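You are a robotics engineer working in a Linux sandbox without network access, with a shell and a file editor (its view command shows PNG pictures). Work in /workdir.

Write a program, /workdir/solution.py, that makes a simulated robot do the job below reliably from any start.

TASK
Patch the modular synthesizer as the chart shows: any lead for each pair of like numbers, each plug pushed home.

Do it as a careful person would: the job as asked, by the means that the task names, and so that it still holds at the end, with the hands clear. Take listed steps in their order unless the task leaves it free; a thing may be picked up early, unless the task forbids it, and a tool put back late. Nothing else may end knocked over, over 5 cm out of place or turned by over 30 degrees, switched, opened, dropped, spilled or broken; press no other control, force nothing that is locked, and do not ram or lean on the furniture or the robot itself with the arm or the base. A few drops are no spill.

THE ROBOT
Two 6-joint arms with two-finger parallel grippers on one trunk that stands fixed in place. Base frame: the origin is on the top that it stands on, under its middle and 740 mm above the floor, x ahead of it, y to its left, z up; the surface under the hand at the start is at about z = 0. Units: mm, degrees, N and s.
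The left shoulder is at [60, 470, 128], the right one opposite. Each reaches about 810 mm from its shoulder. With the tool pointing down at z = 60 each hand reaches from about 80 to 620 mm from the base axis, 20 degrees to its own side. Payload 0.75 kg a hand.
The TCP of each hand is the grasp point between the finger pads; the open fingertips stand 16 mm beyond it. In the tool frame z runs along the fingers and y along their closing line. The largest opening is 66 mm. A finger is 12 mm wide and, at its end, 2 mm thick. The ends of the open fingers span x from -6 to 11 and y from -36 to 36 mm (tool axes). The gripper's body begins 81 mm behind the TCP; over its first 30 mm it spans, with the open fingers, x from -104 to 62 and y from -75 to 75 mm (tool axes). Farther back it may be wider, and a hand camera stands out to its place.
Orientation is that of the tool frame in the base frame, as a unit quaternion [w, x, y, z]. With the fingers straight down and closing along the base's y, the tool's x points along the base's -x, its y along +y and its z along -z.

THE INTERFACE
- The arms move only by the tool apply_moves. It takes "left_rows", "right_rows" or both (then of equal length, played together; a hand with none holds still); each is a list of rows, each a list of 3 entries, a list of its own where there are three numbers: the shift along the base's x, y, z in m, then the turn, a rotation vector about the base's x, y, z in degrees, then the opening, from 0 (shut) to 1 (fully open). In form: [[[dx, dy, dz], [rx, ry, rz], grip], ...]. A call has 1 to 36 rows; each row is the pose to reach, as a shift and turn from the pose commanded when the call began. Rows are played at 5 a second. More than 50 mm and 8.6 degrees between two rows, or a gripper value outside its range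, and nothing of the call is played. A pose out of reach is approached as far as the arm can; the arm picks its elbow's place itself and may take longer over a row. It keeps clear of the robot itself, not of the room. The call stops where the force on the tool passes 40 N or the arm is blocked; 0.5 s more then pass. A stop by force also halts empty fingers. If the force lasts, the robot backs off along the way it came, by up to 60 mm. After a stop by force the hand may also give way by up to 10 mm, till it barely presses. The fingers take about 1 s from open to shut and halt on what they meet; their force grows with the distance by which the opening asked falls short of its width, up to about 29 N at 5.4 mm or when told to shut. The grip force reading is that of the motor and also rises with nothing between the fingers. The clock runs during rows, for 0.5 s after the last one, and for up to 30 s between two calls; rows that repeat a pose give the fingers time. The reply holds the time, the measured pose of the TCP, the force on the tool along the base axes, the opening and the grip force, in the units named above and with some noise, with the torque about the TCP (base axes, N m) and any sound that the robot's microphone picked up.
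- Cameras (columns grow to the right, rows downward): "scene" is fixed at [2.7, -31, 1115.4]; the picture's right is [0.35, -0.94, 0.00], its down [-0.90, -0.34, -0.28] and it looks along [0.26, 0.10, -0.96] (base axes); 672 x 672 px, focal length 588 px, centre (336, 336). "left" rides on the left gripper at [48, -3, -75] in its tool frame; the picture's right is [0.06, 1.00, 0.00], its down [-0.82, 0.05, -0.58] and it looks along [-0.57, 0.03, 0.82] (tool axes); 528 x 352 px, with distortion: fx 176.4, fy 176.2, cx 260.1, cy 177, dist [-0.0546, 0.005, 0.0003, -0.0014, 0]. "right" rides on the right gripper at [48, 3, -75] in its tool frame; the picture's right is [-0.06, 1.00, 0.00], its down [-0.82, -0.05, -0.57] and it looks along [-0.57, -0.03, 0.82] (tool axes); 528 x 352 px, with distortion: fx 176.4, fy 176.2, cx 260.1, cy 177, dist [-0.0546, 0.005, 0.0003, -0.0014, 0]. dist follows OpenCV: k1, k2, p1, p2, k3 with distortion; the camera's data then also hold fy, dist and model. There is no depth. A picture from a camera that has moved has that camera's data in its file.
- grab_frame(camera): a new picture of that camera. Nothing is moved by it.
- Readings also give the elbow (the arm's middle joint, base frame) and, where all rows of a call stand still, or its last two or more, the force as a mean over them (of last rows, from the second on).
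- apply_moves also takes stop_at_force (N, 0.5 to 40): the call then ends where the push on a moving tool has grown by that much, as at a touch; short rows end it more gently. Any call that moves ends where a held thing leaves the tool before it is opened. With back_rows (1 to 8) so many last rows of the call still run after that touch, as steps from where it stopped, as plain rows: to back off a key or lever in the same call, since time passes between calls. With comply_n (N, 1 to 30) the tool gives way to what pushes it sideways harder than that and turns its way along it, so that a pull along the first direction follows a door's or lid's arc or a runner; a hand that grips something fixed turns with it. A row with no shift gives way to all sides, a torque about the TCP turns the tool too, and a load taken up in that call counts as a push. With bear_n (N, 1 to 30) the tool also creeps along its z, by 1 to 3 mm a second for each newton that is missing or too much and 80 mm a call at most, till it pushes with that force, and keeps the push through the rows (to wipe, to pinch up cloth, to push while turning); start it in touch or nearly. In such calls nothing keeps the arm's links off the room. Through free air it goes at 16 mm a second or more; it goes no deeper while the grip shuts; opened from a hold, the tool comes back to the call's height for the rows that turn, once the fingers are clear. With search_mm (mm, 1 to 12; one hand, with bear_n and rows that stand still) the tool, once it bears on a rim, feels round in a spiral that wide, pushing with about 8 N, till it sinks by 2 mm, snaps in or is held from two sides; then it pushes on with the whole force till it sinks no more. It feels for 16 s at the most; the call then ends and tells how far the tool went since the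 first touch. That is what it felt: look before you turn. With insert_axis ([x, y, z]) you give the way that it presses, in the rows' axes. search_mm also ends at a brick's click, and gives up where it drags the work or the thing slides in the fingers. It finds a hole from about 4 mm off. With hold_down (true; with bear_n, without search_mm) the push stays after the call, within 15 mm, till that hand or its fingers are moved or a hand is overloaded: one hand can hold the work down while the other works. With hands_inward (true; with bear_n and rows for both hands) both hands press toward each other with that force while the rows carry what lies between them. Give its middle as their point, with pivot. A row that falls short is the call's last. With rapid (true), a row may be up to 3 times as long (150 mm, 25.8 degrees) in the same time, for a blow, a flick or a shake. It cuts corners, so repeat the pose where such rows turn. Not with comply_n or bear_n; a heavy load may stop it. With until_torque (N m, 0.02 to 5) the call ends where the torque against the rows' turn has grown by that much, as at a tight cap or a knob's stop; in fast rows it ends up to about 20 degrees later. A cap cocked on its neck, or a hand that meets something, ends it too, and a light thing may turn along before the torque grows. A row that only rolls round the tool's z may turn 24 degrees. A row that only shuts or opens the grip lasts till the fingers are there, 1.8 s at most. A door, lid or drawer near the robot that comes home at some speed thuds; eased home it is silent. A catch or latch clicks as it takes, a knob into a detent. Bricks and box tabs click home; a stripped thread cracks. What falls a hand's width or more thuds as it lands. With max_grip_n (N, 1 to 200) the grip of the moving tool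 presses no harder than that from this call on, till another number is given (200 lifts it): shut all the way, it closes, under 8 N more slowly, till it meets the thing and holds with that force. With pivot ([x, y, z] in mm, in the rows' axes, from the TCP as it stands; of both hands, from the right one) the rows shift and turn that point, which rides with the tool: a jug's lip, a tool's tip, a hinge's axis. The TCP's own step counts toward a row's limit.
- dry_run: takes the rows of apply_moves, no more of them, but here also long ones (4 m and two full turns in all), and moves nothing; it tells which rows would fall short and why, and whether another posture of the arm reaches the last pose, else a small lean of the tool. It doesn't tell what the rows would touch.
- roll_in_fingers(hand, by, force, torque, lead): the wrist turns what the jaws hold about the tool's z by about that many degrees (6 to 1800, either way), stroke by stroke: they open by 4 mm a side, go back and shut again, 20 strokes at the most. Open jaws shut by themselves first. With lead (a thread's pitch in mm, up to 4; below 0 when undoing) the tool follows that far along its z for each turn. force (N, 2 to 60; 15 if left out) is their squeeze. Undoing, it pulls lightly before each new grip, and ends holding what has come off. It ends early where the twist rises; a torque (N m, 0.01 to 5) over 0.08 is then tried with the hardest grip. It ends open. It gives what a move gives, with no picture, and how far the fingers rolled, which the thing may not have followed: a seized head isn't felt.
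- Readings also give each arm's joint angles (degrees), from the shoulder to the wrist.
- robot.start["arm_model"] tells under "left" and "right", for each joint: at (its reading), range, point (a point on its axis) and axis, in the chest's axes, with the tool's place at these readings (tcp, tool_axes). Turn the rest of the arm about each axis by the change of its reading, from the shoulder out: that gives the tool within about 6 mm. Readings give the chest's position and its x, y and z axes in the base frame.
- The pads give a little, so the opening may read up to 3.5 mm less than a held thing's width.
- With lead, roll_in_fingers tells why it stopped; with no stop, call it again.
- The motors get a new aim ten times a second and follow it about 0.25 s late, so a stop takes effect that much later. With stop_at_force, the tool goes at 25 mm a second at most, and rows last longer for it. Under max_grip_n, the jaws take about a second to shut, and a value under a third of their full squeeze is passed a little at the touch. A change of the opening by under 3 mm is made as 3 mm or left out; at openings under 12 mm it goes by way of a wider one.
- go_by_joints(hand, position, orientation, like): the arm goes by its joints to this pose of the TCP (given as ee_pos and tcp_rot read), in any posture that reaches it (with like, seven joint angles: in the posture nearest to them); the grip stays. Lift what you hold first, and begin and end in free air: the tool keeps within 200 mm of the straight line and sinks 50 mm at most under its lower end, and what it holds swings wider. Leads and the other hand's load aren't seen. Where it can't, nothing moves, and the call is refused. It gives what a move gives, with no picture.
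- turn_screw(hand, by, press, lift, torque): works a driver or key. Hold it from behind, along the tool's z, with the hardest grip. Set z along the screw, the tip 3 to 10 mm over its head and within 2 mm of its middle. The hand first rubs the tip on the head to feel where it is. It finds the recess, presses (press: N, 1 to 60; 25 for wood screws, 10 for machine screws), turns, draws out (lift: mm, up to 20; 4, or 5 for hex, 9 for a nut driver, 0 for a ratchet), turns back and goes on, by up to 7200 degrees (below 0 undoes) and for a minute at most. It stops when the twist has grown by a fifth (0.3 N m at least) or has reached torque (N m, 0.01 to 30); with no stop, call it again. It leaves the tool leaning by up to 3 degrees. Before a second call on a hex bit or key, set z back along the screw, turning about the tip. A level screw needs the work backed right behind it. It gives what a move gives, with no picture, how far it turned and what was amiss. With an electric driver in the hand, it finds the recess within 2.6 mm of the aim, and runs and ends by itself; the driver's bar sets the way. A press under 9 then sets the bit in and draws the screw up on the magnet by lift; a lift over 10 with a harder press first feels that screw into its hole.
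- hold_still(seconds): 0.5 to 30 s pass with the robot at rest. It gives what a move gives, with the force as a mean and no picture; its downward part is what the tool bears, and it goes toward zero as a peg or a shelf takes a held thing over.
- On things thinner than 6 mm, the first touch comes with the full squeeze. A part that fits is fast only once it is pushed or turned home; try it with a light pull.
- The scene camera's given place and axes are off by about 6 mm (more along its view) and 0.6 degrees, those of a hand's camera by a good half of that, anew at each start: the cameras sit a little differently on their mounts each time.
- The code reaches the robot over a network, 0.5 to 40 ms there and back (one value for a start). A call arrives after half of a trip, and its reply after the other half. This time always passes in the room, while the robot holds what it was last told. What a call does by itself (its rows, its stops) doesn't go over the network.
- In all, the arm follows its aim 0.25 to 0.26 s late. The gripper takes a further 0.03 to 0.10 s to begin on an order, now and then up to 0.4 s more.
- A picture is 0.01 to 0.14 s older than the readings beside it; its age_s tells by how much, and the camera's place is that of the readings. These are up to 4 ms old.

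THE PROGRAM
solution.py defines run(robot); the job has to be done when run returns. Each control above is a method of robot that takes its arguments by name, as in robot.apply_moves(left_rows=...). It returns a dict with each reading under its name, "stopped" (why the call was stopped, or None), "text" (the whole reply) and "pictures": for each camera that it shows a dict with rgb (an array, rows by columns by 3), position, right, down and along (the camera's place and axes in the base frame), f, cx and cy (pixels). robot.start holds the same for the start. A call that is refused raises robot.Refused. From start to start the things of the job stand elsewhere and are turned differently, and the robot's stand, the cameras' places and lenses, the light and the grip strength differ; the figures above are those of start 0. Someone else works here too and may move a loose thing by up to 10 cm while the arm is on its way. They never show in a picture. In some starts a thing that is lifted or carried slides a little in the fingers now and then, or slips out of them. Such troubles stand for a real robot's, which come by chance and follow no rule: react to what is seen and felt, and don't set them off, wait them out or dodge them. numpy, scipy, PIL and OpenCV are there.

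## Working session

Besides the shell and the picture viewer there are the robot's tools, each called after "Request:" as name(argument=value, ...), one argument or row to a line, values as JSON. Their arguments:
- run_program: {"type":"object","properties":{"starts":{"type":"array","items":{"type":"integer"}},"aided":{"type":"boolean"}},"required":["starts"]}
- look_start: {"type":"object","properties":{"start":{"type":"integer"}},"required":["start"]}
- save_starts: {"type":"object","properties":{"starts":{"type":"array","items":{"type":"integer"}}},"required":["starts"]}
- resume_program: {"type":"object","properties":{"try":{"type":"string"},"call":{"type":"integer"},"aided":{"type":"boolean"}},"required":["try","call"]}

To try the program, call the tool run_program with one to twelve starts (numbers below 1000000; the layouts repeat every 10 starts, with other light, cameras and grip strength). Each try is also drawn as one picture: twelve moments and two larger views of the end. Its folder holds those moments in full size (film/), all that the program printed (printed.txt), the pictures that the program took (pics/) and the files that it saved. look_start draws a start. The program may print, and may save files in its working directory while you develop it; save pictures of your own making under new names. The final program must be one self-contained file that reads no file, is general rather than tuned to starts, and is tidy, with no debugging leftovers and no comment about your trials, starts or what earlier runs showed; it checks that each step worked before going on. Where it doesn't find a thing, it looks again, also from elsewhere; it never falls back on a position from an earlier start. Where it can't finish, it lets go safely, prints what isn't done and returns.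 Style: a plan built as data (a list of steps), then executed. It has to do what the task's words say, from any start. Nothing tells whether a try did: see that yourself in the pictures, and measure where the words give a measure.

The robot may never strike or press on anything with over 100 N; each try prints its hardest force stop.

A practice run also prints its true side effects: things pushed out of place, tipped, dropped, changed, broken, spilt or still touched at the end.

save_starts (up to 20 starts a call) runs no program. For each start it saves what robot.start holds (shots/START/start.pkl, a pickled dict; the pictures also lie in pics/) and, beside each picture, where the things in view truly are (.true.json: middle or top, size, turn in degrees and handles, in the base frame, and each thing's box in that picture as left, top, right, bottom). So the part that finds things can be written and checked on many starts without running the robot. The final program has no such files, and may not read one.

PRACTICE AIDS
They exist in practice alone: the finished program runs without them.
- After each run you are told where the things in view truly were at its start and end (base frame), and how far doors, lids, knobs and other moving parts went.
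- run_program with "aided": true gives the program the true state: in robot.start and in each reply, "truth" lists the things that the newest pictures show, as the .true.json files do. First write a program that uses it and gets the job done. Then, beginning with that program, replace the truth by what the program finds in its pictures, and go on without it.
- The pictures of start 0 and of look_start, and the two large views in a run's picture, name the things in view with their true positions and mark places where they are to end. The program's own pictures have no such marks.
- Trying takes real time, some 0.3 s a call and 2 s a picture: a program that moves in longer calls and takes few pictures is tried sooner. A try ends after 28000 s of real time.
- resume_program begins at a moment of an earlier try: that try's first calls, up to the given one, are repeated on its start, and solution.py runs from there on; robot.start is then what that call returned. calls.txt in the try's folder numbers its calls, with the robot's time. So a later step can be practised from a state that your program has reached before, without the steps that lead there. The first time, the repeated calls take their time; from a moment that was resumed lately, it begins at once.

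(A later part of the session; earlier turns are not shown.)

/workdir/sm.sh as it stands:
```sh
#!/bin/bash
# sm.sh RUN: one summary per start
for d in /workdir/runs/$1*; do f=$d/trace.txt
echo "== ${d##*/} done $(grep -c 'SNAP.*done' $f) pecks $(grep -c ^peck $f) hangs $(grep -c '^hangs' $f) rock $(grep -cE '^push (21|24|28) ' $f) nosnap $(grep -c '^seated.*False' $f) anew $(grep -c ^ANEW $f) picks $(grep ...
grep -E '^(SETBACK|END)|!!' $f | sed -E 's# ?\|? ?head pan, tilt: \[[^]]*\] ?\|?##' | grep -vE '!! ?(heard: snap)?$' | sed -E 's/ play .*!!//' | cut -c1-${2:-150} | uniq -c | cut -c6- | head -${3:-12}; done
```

Request:
run_program(
  starts=[106,110,111,112,113,114,115,116,117,118,119],
)

```text
start 106: the program ran to its end; ended at 1262 s after 989 calls; force stops 0; side effects: none; picture: runs/049_start106/film.png
truly, at the start (base frame, mm): red patch lead middle [136.0, 235.0, -2.0]; red plug middle [103.0, 130.0, 1.0], turned 144.0 degrees; red plug middle [136.0, 125.0, 1.0], turned 14.0 degrees; orange patch lead middle [284.0, 380.0, -2.0]; orange plug middle [247.0, 276.0, 1.0], turned 4.0 degrees; orange plug middle [279.0, 270.0, 1.0], turned 18.0 degrees; yellow patch lead middle [340.0, 403.0, -2.0]; yellow plug middle [322.0, 294.0, 1.0], turned 14.0 degrees; yellow plug middle [355.0, 294.0, 1.0], turned 29.0 degrees; green patch lead middle [399.0, 391.0, -2.0]; green plug middle [389.0, 281.0, 1.0], turned 161.0 degrees; green plug middle [422.0, 283.0, 1.0], turned 165.0 degrees; blue patch lead middle [466.0, 437.0, -2.0]; blue plug middle [470.0, 327.0, 1.0], turned 97.0 degrees; blue plug middle [503.0, 333.0, 1.0], turned 36.0 degrees; purple patch lead middle [187.0, -247.0, -2.0]
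truly, at the end (base frame, mm): red patch lead middle [371.0, 73.0, 85.0]; red plug middle [307.0, 92.0, 56.0], turned 177.0 degrees; red plug middle [306.0, 60.0, 56.0], turned -143.0 degrees; orange patch lead middle [358.0, -16.0, 78.0]; orange plug middle [303.0, -4.0, 57.0], turned -80.0 degrees; orange plug middle [305.0, 28.0, 56.0], turned 172.0 degrees; yellow patch lead middle [375.0, 155.0, 87.0]; yellow plug middle [311.0, 188.0, 56.0], turned 168.0 degrees; yellow plug middle [309.0, 124.0, 56.0], turned -133.0 degrees; green patch lead middle [351.0, 123.0, 94.0]; green plug middle [310.0, 156.0, 56.0], turned 176.0 degrees; green plug middle [269.0, 125.0, 56.0], turned -116.0 degrees; blue patch lead middle [329.0, -51.0, 98.0]; blue plug middle [262.0, -35.0, 56.0], turned 172.0 degrees; blue plug middle [261.0, -67.0, 57.0], turned -119.0 degrees; purple patch lead middle [367.0, -55.0, 87.0]

start 110: the program ran to its end; ended at 1308 s after 1023 calls; force stops 0; side effects: none; picture: runs/049_start110/film.png
truly, at the start (base frame, mm): red patch lead middle [206.0, 391.0, -2.0]; red plug middle [173.0, 282.0, -1.0], turned 168.0 degrees; red plug middle [206.0, 285.0, -1.0], turned 167.0 degrees; orange patch lead middle [245.0, 397.0, -3.0]; orange plug middle [247.0, 290.0, -1.0], turned 39.0 degrees; orange plug middle [277.0, 289.0, -1.0], turned -178.0 degrees; yellow patch lead middle [315.0, 416.0, -3.0]; yellow plug middle [311.0, 306.0, -1.0], turned 21.0 degrees; yellow plug middle [343.0, 310.0, -1.0], turned 36.0 degrees; green patch lead middle [374.0, 411.0, -3.0]; green plug middle [371.0, 301.0, -1.0], turned 160.0 degrees; green plug middle [404.0, 305.0, -1.0], turned 172.0 degrees; blue patch lead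 middle [512.0, 447.0, -3.0]; blue plug middle [474.0, 344.0, -1.0], turned 74.0 degrees; blue plug middle [507.0, 337.0, -1.0], turned 14.0 degrees; purple patch lead middle [209.0, -331.0, -3.0]
truly, at the end (base frame, mm): red patch lead middle [300.0, 77.0, 85.0]; red plug middle [235.0, 66.0, 55.0], turned -166.0 degrees; red plug middle [247.0, 36.0, 55.0], turned -117.0 degrees; orange patch lead middle [271.0, 151.0, 87.0]; orange plug middle [197.0, 154.0, 55.0], turned -162.0 degrees; orange plug middle [222.0, 95.0, 55.0], turned -127.0 degrees; yellow patch lead middle [263.0, 107.0, 94.0]; yellow plug middle [210.0, 125.0, 55.0], turned -163.0 degrees; yellow plug middle [185.0, 80.0, 55.0], turned -115.0 degrees; green patch lead middle [317.0, -25.0, 92.0]; green plug middle [222.0, -9.0, 55.0], turned -170.0 degrees; green plug middle [309.0, -111.0, 55.0], turned -87.0 degrees; blue patch lead middle [276.0, 34.0, 93.0]; blue plug middle [198.0, 50.0, 55.0], turned -165.0 degrees; blue plug middle [235.0, -38.0, 55.0], turned -92.0 degrees; purple patch lead middle [326.0, 18.0, 85.0]

start 111: the program ran to its end; ended at 1331 s after 1029 calls; force stops 0; side effects: none; picture: runs/049_start111/film.png
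truly, at the start (base frame, mm): red patch lead middle [284.0, 354.0, -7.0]; red plug middle [252.0, 249.0, -4.0], turned 145.0 degrees; red plug middle [285.0, 244.0, -4.0], turned 15.0 degrees; orange patch lead middle [352.0, 374.0, -7.0]; orange plug middle [327.0, 266.0, -4.0], turned 10.0 degrees; orange plug middle [360.0, 264.0, -4.0], turned 25.0 degrees; yellow patch lead middle [398.0, 331.0, -7.0]; yellow plug middle [390.0, 221.0, -4.0], turned 19.0 degrees; yellow plug middle [423.0, 223.0, -4.0], turned 34.0 degrees; green patch lead middle [485.0, 343.0, -7.0]; green plug middle [462.0, 235.0, -4.0], turned 155.0 degrees; green plug middle [495.0, 233.0, -4.0], turned 158.0 degrees; blue patch lead middle [601.0, 336.0, -7.0]; blue plug middle [573.0, 230.0, -4.0], turned 80.0 degrees; blue plug middle [605.0, 226.0, -4.0], turned 19.0 degrees; purple patch lead middle [261.0, -398.0, -6.0]
truly, at the end (base frame, mm): red patch lead middle [333.0, 7.0, 79.0]; red plug middle [275.0, 40.0, 51.0], turned 162.0 degrees; red plug middle [267.0, 9.0, 51.0], turned -154.0 degrees; orange patch lead middle [357.0, 88.0, 83.0]; orange plug middle [302.0, 132.0, 51.0], turned 167.0 degrees; orange plug middle [284.0, 71.0, 51.0], turned -150.0 degrees; yellow patch lead middle [324.0, 57.0, 89.0]; yellow plug middle [293.0, 102.0, 51.0], turned 154.0 degrees; yellow plug middle [246.0, 82.0, 51.0], turned -131.0 degrees; green patch lead middle [262.0, -104.0, 92.0]; green plug middle [202.0, -72.0, 51.0], turned 165.0 degrees; green plug middle [193.0, -103.0, 51.0], turned -143.0 degrees; blue patch lead middle [259.0, -20.0, 104.0]; blue plug middle [254.0, 113.0, 51.0], turned 166.0 degrees; blue plug middle [184.0, -133.0, 51.0], turned -145.0 degrees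; purple patch lead middle [317.0, -52.0, 81.0]

start 112: the program ran to its end; ended at 1453 s after 1090 calls; force stops 0; side effects: none; picture: runs/049_start112/film.png
truly, at the start (base frame, mm): red patch lead middle [214.0, 218.0, -3.0]; red plug middle [186.0, 123.0, 0.0], turned 67.0 degrees; red plug middle [215.0, 107.0, 0.0], turned 116.0 degrees; orange patch lead middle [249.0, 351.0, -3.0]; orange plug middle [233.0, 242.0, 0.0], turned 6.0 degrees; orange plug middle [266.0, 242.0, 0.0], turned 38.0 degrees; yellow patch lead middle [328.0, 351.0, -3.0]; yellow plug middle [324.0, 241.0, 0.0], turned 21.0 degrees; yellow plug middle [357.0, 245.0, 0.0], turned 36.0 degrees; green patch lead middle [397.0, 396.0, -3.0]; green plug middle [400.0, 286.0, 0.0], turned 169.0 degrees; green plug middle [433.0, 292.0, 0.0], turned 172.0 degrees; blue patch lead middle [514.0, 391.0, -3.0]; blue plug middle [518.0, 282.0, 0.0], turned 96.0 degrees; blue plug middle [550.0, 288.0, 0.0], turned 36.0 degrees; purple patch lead middle [266.0, -293.0, -3.0]
truly, at the end (base frame, mm): red patch lead middle [386.0, 11.0, 90.0]; red plug middle [330.0, -4.0, 56.0], turned -164.0 degrees; red plug middle [333.0, -36.0, 56.0], turned -98.0 degrees; orange patch lead middle [385.0, 30.0, 75.0]; orange plug middle [327.0, 28.0, 56.0], turned -76.0 degrees; orange plug middle [325.0, 60.0, 56.0], turned -178.0 degrees; yellow patch lead middle [384.0, 132.0, 83.0]; yellow plug middle [317.0, 156.0, 56.0], turned -175.0 degrees; yellow plug middle [322.0, 92.0, 56.0], turned -130.0 degrees; green patch lead middle [364.0, 96.0, 86.0]; green plug middle [319.0, 124.0, 56.0], turned -175.0 degrees; green plug middle [282.0, 89.0, 56.0], turned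 -112.0 degrees; blue patch lead middle [354.0, 17.0, 100.0]; blue plug middle [285.0, 57.0, 56.0], turned -180.0 degrees; blue plug middle [293.0, -39.0, 56.0], turned -123.0 degrees; purple patch lead middle [402.0, -76.0, 88.0]

start 113: the program ran to its end; ended at 1357 s after 1046 calls; force stops 0; side effects: none; picture: runs/049_start113/film.png
truly, at the start (base frame, mm): red patch lead middle [153.0, 302.0, -2.0]; red plug middle [82.0, 218.0, 0.0], turned 121.0 degrees; red plug middle [110.0, 201.0, 0.0], turned -9.0 degrees; orange patch lead middle [278.0, 376.0, -2.0]; orange plug middle [273.0, 266.0, 0.0], turned 21.0 degrees; orange plug middle [306.0, 269.0, 0.0], turned 35.0 degrees; yellow patch lead middle [373.0, 409.0, -2.0]; yellow plug middle [348.0, 301.0, 0.0], turned 11.0 degrees; yellow plug middle [381.0, 299.0, 0.0], turned 25.0 degrees; green patch lead middle [435.0, 364.0, -2.0]; green plug middle [422.0, 255.0, 0.0], turned 161.0 degrees; green plug middle [455.0, 256.0, 0.0], turned 163.0 degrees; blue patch lead middle [523.0, 398.0, -2.0]; blue plug middle [489.0, 293.0, 0.0], turned 77.0 degrees; blue plug middle [522.0, 288.0, 0.0], turned 17.0 degrees; purple patch lead middle [105.0, -288.0, -2.0]
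truly, at the end (base frame, mm): red patch lead middle [338.0, 44.0, 88.0]; red plug middle [280.0, 80.0, 56.0], turned 168.0 degrees; red plug middle [270.0, 50.0, 56.0], turned -170.0 degrees; orange patch lead middle [317.0, -9.0, 84.0]; orange plug middle [259.0, 19.0, 56.0], turned 153.0 degrees; orange plug middle [249.0, -11.0, 56.0], turned -122.0 degrees; yellow patch lead middle [282.0, -41.0, 92.0]; yellow plug middle [222.0, 33.0, 56.0], turned 160.0 degrees; yellow plug middle [217.0, -101.0, 56.0], turned -151.0 degrees; green patch lead middle [262.0, -52.0, 100.0]; green plug middle [200.0, -28.0, 56.0], turned 161.0 degrees; green plug middle [190.0, -58.0, 56.0], turned -130.0 degrees; blue patch lead middle [315.0, 107.0, 102.0]; blue plug middle [274.0, 184.0, 56.0], turned 169.0 degrees; blue plug middle [232.0, 63.0, 56.0], turned -133.0 degrees; purple patch lead middle [289.0, -87.0, 84.0]

start 114: the program ran to its end; ended at 1836 s after 1435 calls; force stops 0; side effects: none; picture: runs/049_start114/film.png
truly, at the start (base frame, mm): red patch lead middle [177.0, 304.0, -3.0]; red plug middle [109.0, 218.0, -2.0], turned 164.0 degrees; red plug middle [134.0, 209.0, -3.0], turned 164.0 degrees; orange patch lead middle [245.0, 349.0, -5.0]; orange plug middle [257.0, 249.0, -3.0], turned -5.0 degrees; orange plug middle [294.0, 243.0, -3.0], turned 32.0 degrees; yellow patch lead middle [366.0, 347.0, -5.0]; yellow plug middle [353.0, 239.0, -3.0], turned 175.0 degrees; yellow plug middle [384.0, 239.0, -3.0], turned 10.0 degrees; green patch lead middle [397.0, 392.0, -5.0]; green plug middle [410.0, 288.0, -3.0], turned -33.0 degrees; green plug middle [446.0, 288.0, -3.0], turned -169.0 degrees; blue patch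 lead middle [561.0, 351.0, -6.0]; blue plug middle [536.0, 244.0, -3.0], turned 81.0 degrees; blue plug middle [569.0, 241.0, -3.0], turned 21.0 degrees; purple patch lead middle [193.0, -331.0, -6.0]
truly, at the end (base frame, mm): red patch lead middle [245.0, 30.0, 64.0]; red plug middle [286.0, 51.0, 53.0], turned -23.0 degrees; red plug middle [281.0, 19.0, 53.0], turned 33.0 degrees; orange patch lead middle [358.0, 92.0, 89.0]; orange plug middle [303.0, 146.0, 53.0], turned -29.0 degrees; orange plug middle [292.0, 82.0, 53.0], turned 106.0 degrees; yellow patch lead middle [332.0, 70.0, 87.0]; yellow plug middle [297.0, 114.0, 53.0], turned 171.0 degrees; yellow plug middle [252.0, 89.0, 53.0], turned -152.0 degrees; green patch lead middle [326.0, -95.0, 78.0]; green plug middle [265.0, -75.0, 53.0], turned 174.0 degrees; green plug middle [259.0, -107.0, 53.0], turned -123.0 degrees; blue patch lead middle [316.0, 80.0, 93.0]; blue plug middle [263.0, 152.0, 53.0], turned 171.0 degrees; blue plug middle [242.0, 26.0, 53.0], turned -153.0 degrees; purple patch lead middle [336.0, -37.0, 78.0]

start 115: the program ran to its end; ended at 1495 s after 1104 calls; force stops 0; side effects: none; picture: runs/049_start115/film.png
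truly, at the start (base frame, mm): red patch lead middle [275.0, 324.0, -1.0]; red plug middle [205.0, 239.0, 1.0], turned -32.0 degrees; red plug middle [234.0, 222.0, 1.0], turned -32.0 degrees; orange patch lead middle [295.0, 316.0, 3.0]; orange plug middle [301.0, 205.0, 1.0], turned 3.0 degrees; orange plug middle [337.0, 223.0, 1.0], turned 30.0 degrees; yellow patch lead middle [438.0, 326.0, 0.0]; yellow plug middle [369.0, 236.0, 1.0], turned 149.0 degrees; yellow plug middle [402.0, 225.0, 1.0], turned 148.0 degrees; green patch lead middle [473.0, 342.0, 3.0]; green plug middle [441.0, 237.0, 1.0], turned 178.0 degrees; green plug middle [476.0, 233.0, 1.0], turned 176.0 degrees; blue patch lead middle [506.0, 346.0, 0.0]; blue plug middle [506.0, 239.0, 1.0], turned 14.0 degrees; blue plug middle [547.0, 240.0, 1.0], turned 13.0 degrees; purple patch lead middle [189.0, -370.0, -1.0]
truly, at the end (base frame, mm): red patch lead middle [319.0, 37.0, 83.0]; red plug middle [255.0, 30.0, 57.0], turned -162.0 degrees; red plug middle [262.0, -1.0, 57.0], turned -106.0 degrees; orange patch lead middle [297.0, 115.0, 77.0]; orange plug middle [249.0, 62.0, 57.0], turned -175.0 degrees; orange plug middle [236.0, 124.0, 57.0], turned 4.0 degrees; yellow patch lead middle [291.0, 69.0, 91.0]; yellow plug middle [243.0, 93.0, 57.0], turned -178.0 degrees; yellow plug middle [210.0, 54.0, 57.0], turned -108.0 degrees; green patch lead middle [309.0, -128.0, 101.0]; green plug middle [248.0, -135.0, 57.0], turned -27.0 degrees; green plug middle [241.0, -103.0, 57.0], turned 164.0 degrees; blue patch lead middle [288.0, -11.0, 95.0]; blue plug middle [235.0, -72.0, 57.0], turned 59.0 degrees; blue plug middle [216.0, 22.0, 57.0], turned 12.0 degrees; purple patch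 lead middle [335.0, -40.0, 85.0]

start 116: the program ran to its end; ended at 1321 s after 1003 calls; force stops 0; side effects: none; picture: runs/049_start116/film.png
truly, at the start (base frame, mm): orange patch lead middle [284.0, 380.0, -6.0]; orange plug middle [247.0, 276.0, -3.0], turned 4.0 degrees; orange plug middle [279.0, 270.0, -3.0], turned 18.0 degrees; yellow patch lead middle [340.0, 403.0, -6.0]; yellow plug middle [322.0, 294.0, -3.0], turned 14.0 degrees; yellow plug middle [355.0, 294.0, -3.0], turned 29.0 degrees; green patch lead middle [399.0, 391.0, -6.0]; green plug middle [389.0, 281.0, -3.0], turned 161.0 degrees; green plug middle [422.0, 283.0, -3.0], turned 165.0 degrees; blue patch lead middle [466.0, 437.0, -6.0]; blue plug middle [470.0, 327.0, -3.0], turned 97.0 degrees; blue plug middle [503.0, 333.0, -3.0], turned 36.0 degrees; purple patch lead middle [187.0, -247.0, -6.0]; purple plug middle [155.0, -142.0, -3.0], turned 18.0 degrees; purple plug middle [188.0, -137.0, -3.0], turned 37.0 degrees; pink patch lead middle [353.0, -348.0, -5.0]
truly, at the end (base frame, mm): red patch lead middle [372.0, 75.0, 82.0]; red plug middle [307.0, 92.0, 53.0], turned -176.0 degrees; red plug middle [306.0, 60.0, 53.0], turned -141.0 degrees; orange patch lead middle [357.0, -17.0, 75.0]; orange plug middle [303.0, -4.0, 53.0], turned -89.0 degrees; orange plug middle [305.0, 28.0, 53.0], turned 171.0 degrees; yellow patch lead middle [376.0, 158.0, 86.0]; yellow plug middle [311.0, 188.0, 53.0], turned -175.0 degrees; yellow plug middle [309.0, 124.0, 53.0], turned -137.0 degrees; green patch lead middle [351.0, 124.0, 91.0]; green plug middle [310.0, 156.0, 53.0], turned 179.0 degrees; green plug middle [269.0, 125.0, 53.0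], turned -115.0 degrees; blue patch lead middle [331.0, 47.0, 92.0]; blue plug middle [267.0, 93.0, 53.0], turned 178.0 degrees; blue plug middle [263.0, -3.0, 53.0], turned -124.0 degrees; purple patch lead middle [367.0, -54.0, 81.0]

start 117: the program ran to its end; ended at 1398 s after 1084 calls; force stops 0; side effects: none; picture: runs/049_start117/film.png
truly, at the start (base frame, mm): red patch lead middle [218.0, 350.0, 1.0]; red plug middle [154.0, 256.0, 3.0], turned 151.0 degrees; red plug middle [187.0, 249.0, 3.0], turned 150.0 degrees; orange patch lead middle [261.0, 328.0, 1.0]; orange plug middle [260.0, 216.0, 3.0], turned -178.0 degrees; orange plug middle [290.0, 225.0, 3.0], turned -171.0 degrees; yellow patch lead middle [364.0, 360.0, 1.0]; yellow plug middle [357.0, 249.0, 3.0], turned -178.0 degrees; yellow plug middle [386.0, 255.0, 3.0], turned -176.0 degrees; green patch lead middle [409.0, 360.0, 2.0]; green plug middle [424.0, 254.0, 3.0], turned -167.0 degrees; green plug middle [455.0, 257.0, 3.0], turned -163.0 degrees; blue patch lead middle [568.0, 382.0, 0.0]; blue plug middle [500.0, 295.0, 3.0], turned 56.0 degrees; blue plug middle [529.0, 279.0, 3.0], turned -4.0 degrees; purple patch lead middle [218.0, -327.0, 0.0]
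truly, at the end (base frame, mm): red patch lead middle [390.0, 26.0, 85.0]; red plug middle [326.0, 22.0, 59.0], turned -177.0 degrees; red plug middle [332.0, -9.0, 59.0], turned -100.0 degrees; orange patch lead middle [373.0, 91.0, 81.0]; orange plug middle [308.0, 117.0, 59.0], turned -6.0 degrees; orange plug middle [320.0, 54.0, 59.0], turned 153.0 degrees; yellow patch lead middle [414.0, -119.0, 81.0]; yellow plug middle [356.0, -135.0, 59.0], turned -24.0 degrees; yellow plug middle [350.0, -103.0, 59.0], turned 166.0 degrees; green patch lead middle [373.0, -147.0, 89.0]; green plug middle [316.0, -142.0, 59.0], turned -71.0 degrees; green plug middle [310.0, -111.0, 59.0], turned 175.0 degrees; blue patch lead middle [359.0, -17.0, 97.0]; blue plug middle [287.0, 15.0, 59.0], turned -174.0 degrees; blue plug middle [304.0, -79.0, 59.0], turned -106.0 degrees; purple patch lead middle [404.0, -41.0, 87.0]

start 118: the program ran to its end; ended at 1497 s after 1143 calls; force stops 0; side effects: none; picture: runs/049_start118/film.png
truly, at the start (base frame, mm): red patch lead middle [213.0, 331.0, -7.0]; red plug middle [138.0, 251.0, -4.0], turned 118.0 degrees; red plug middle [165.0, 232.0, -4.0], turned -12.0 degrees; orange patch lead middle [362.0, 405.0, -7.0]; orange plug middle [317.0, 304.0, -4.0], turned -1.0 degrees; orange plug middle [349.0, 296.0, -4.0], turned 14.0 degrees; yellow patch lead middle [416.0, 390.0, -7.0]; yellow plug middle [389.0, 284.0, -4.0], turned 9.0 degrees; yellow plug middle [422.0, 281.0, -4.0], turned 24.0 degrees; green patch lead middle [496.0, 271.0, -7.0]; green plug middle [414.0, 198.0, -4.0], turned 119.0 degrees; green plug middle [439.0, 177.0, -4.0], turned 122.0 degrees; blue patch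 lead middle [603.0, 383.0, -7.0]; blue plug middle [585.0, 274.0, -4.0], turned 85.0 degrees; blue plug middle [618.0, 274.0, -4.0], turned 25.0 degrees; purple patch lead middle [100.0, -256.0, -7.0]
truly, at the end (base frame, mm): red patch lead middle [333.0, 64.0, 81.0]; red plug middle [271.0, 89.0, 52.0], turned 172.0 degrees; red plug middle [266.0, 58.0, 52.0], turned -153.0 degrees; orange patch lead middle [346.0, 149.0, 83.0]; orange plug middle [285.0, 184.0, 52.0], turned 178.0 degrees; orange plug middle [275.0, 121.0, 52.0], turned -134.0 degrees; yellow patch lead middle [319.0, 117.0, 88.0]; yellow plug middle [280.0, 153.0, 52.0], turned 176.0 degrees; yellow plug middle [236.0, 127.0, 52.0], turned -124.0 degrees; green patch lead middle [289.0, 38.0, 91.0]; green plug middle [231.0, 95.0, 52.0], turned 176.0 degrees; green plug middle [217.0, 0.0, 52.0], turned -160.0 degrees; blue patch lead middle [300.0, 122.0, 94.0]; blue plug middle [245.0, 190.0, 52.0], turned 174.0 degrees; blue plug middle [226.0, 63.0, 52.0], turned -136.0 degrees; purple patch lead middle [324.0, 2.0, 82.0]

start 119: the program ran to its end; ended at 1279 s after 1013 calls; force stops 0; side effects: none; picture: runs/049_start119/film.png
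truly, at the start (base frame, mm): red patch lead middle [183.0, 334.0, -4.0]; red plug middle [125.0, 241.0, -1.0], turned 130.0 degrees; red plug middle [155.0, 228.0, -1.0], turned 0.0 degrees; orange patch lead middle [252.0, 367.0, -4.0]; orange plug middle [208.0, 266.0, -1.0], turned 0.0 degrees; orange plug middle [240.0, 258.0, -1.0], turned 16.0 degrees; yellow patch lead middle [406.0, 332.0, -4.0]; yellow plug middle [370.0, 228.0, -1.0], turned 5.0 degrees; yellow plug middle [402.0, 222.0, -1.0], turned 20.0 degrees; green patch lead middle [464.0, 347.0, -4.0]; green plug middle [438.0, 240.0, -1.0], turned 153.0 degrees; green plug middle [471.0, 238.0, -1.0], turned 156.0 degrees; blue patch lead middle [543.0, 391.0, -4.0]; blue plug middle [519.0, 284.0, -1.0], turned 82.0 degrees; blue plug middle [552.0, 281.0, -1.0], turned 22.0 degrees; purple patch lead middle [85.0, -233.0, -4.0]
truly, at the end (base frame, mm): red patch lead middle [394.0, 23.0, 87.0]; red plug middle [331.0, 47.0, 55.0], turned 180.0 degrees; red plug middle [326.0, 15.0, 55.0], turned -161.0 degrees; orange patch lead middle [383.0, -49.0, 86.0]; orange plug middle [321.0, -16.0, 55.0], turned 167.0 degrees; orange plug middle [316.0, -48.0, 55.0], turned -155.0 degrees; yellow patch lead middle [374.0, 65.0, 92.0]; yellow plug middle [340.0, 111.0, 55.0], turned 158.0 degrees; yellow plug middle [296.0, 85.0, 55.0], turned -140.0 degrees; green patch lead middle [345.0, -14.0, 108.0]; green plug middle [277.0, -42.0, 55.0], turned -90.0 degrees; green plug middle [291.0, 53.0, 55.0], turned 168.0 degrees; blue patch lead middle [360.0, 79.0, 96.0]; blue plug middle [305.0, 148.0, 55.0], turned 175.0 degrees; blue plug middle [286.0, 22.0, 55.0], turned -139.0 degrees;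 purple patch lead middle [373.0, -92.0, 94.0]
```

```bash
cd /workdir && cp -r src src_ctx9b && ./sm.sh 049 160 12 2>&1 | head -150
```

```text
== 049_start106 done 10 pecks 22 hangs 10 rock 26 nosnap 0 anew 0 picks 10 noway 0
== 049_start110 done 10 pecks 21 hangs 10 rock 27 nosnap 1 anew 0 picks 10 noway 0
 1   #528 right hand out of reach, approached as far as the arm can: row 4 (row 4: the arm would meet the robot's body; short by 4.0 mm and 0.0 degrees)
== 049_start111 done 10 pecks 21 hangs 10 rock 27 nosnap 0 anew 0 picks 10 noway 0
== 049_start112 done 10 pecks 21 hangs 12 rock 22 nosnap 0 anew 0 picks 10 noway 0
== 049_start113 done 10 pecks 22 hangs 12 rock 23 nosnap 0 anew 0 picks 10 noway 0
 1   #260 right hand out of reach, approached as far as the arm can: row 1 (row 1: the arm would meet the robot's body; short by 11.0 mm and 2.0 degrees)
== 049_start114 done 10 pecks 32 hangs 10 rock 43 nosnap 4 anew 0 picks 10 noway 0
 1 SETBACK plug_second 5 a plug has not snapped home
 1   #658 heard: pop
 1 SETBACK plug_second 5 a plug has not snapped home
 1   #755 heard: pop
 1 SETBACK plug_second 5 a plug has not snapped home
 1   #852 heard: pop
 1   #919 stopped in row 5 (left hand): the held thing left the tool; the commanded pose is now the measured one
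 1 SETBACK plug_second 5 a plug has not snapped home
 1   #946 heard: pop
== 049_start115 done 10 pecks 20 hangs 11 rock 25 nosnap 0 anew 0 picks 12 noway 0
== 049_start116 done 10 pecks 20 hangs 10 rock 29 nosnap 0 anew 0 picks 10 noway 0
== 049_start117 done 10 pecks 23 hangs 13 rock 23 nosnap 0 anew 0 picks 10 noway 0
 1 SETBACK take_other_end 3 the fingers have missed the hanging plug
== 049_start118 done 10 pecks 23 hangs 14 rock 24 nosnap 0 anew 0 picks 11 noway 0
== 049_start119 done 10 pecks 21 hangs 10 rock 22 nosnap 0 anew 0 picks 10 noway 0
```

```bash
cd /workdir && cat final.sh && cat sm.sh && wc -l src/*.py
```

```text
#!/bin/bash
cd /workdir && cat src/[1-7]*.py | grep -v '#DEV$' > solution.py && python3 dev/lint.py
#!/bin/bash
# sm.sh RUN: one summary per start
for d in /workdir/runs/$1*; do f=$d/trace.txt
echo "== ${d##*/} done $(grep -c 'SNAP.*done' $f) pecks $(grep -c ^peck $f) hangs $(grep -c '^hangs' $f) rock $(grep -cE '^push (21|24|28) ' $f) nosnap $(grep -c '^seated.*False' $f) anew $(grep -c ^ANEW $f) picks $(grep -c '^pick [0-9]' $f) noway $(grep -c '^pick no' $f)"
grep -E '^(SETBACK|END)|!!' $f | sed -E 's# ?\|? ?head pan, tilt: \[[^]]*\] ?\|?##' | grep -vE '!! ?(heard: snap)?$' | sed -E 's/ play .*!!//' | cut -c1-${2:-150} | uniq -c | cut -c6- | head -${3:-12}; done
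   84 src/05_dev.py
  188 src/10_geometry.py
  334 src/20_arm.py
  144 src/30_panel.py
   73 src/40_chart.py
  255 src/50_plugs.py
   40 src/60_room.py
  745 src/70_job.py
 1863 total
```

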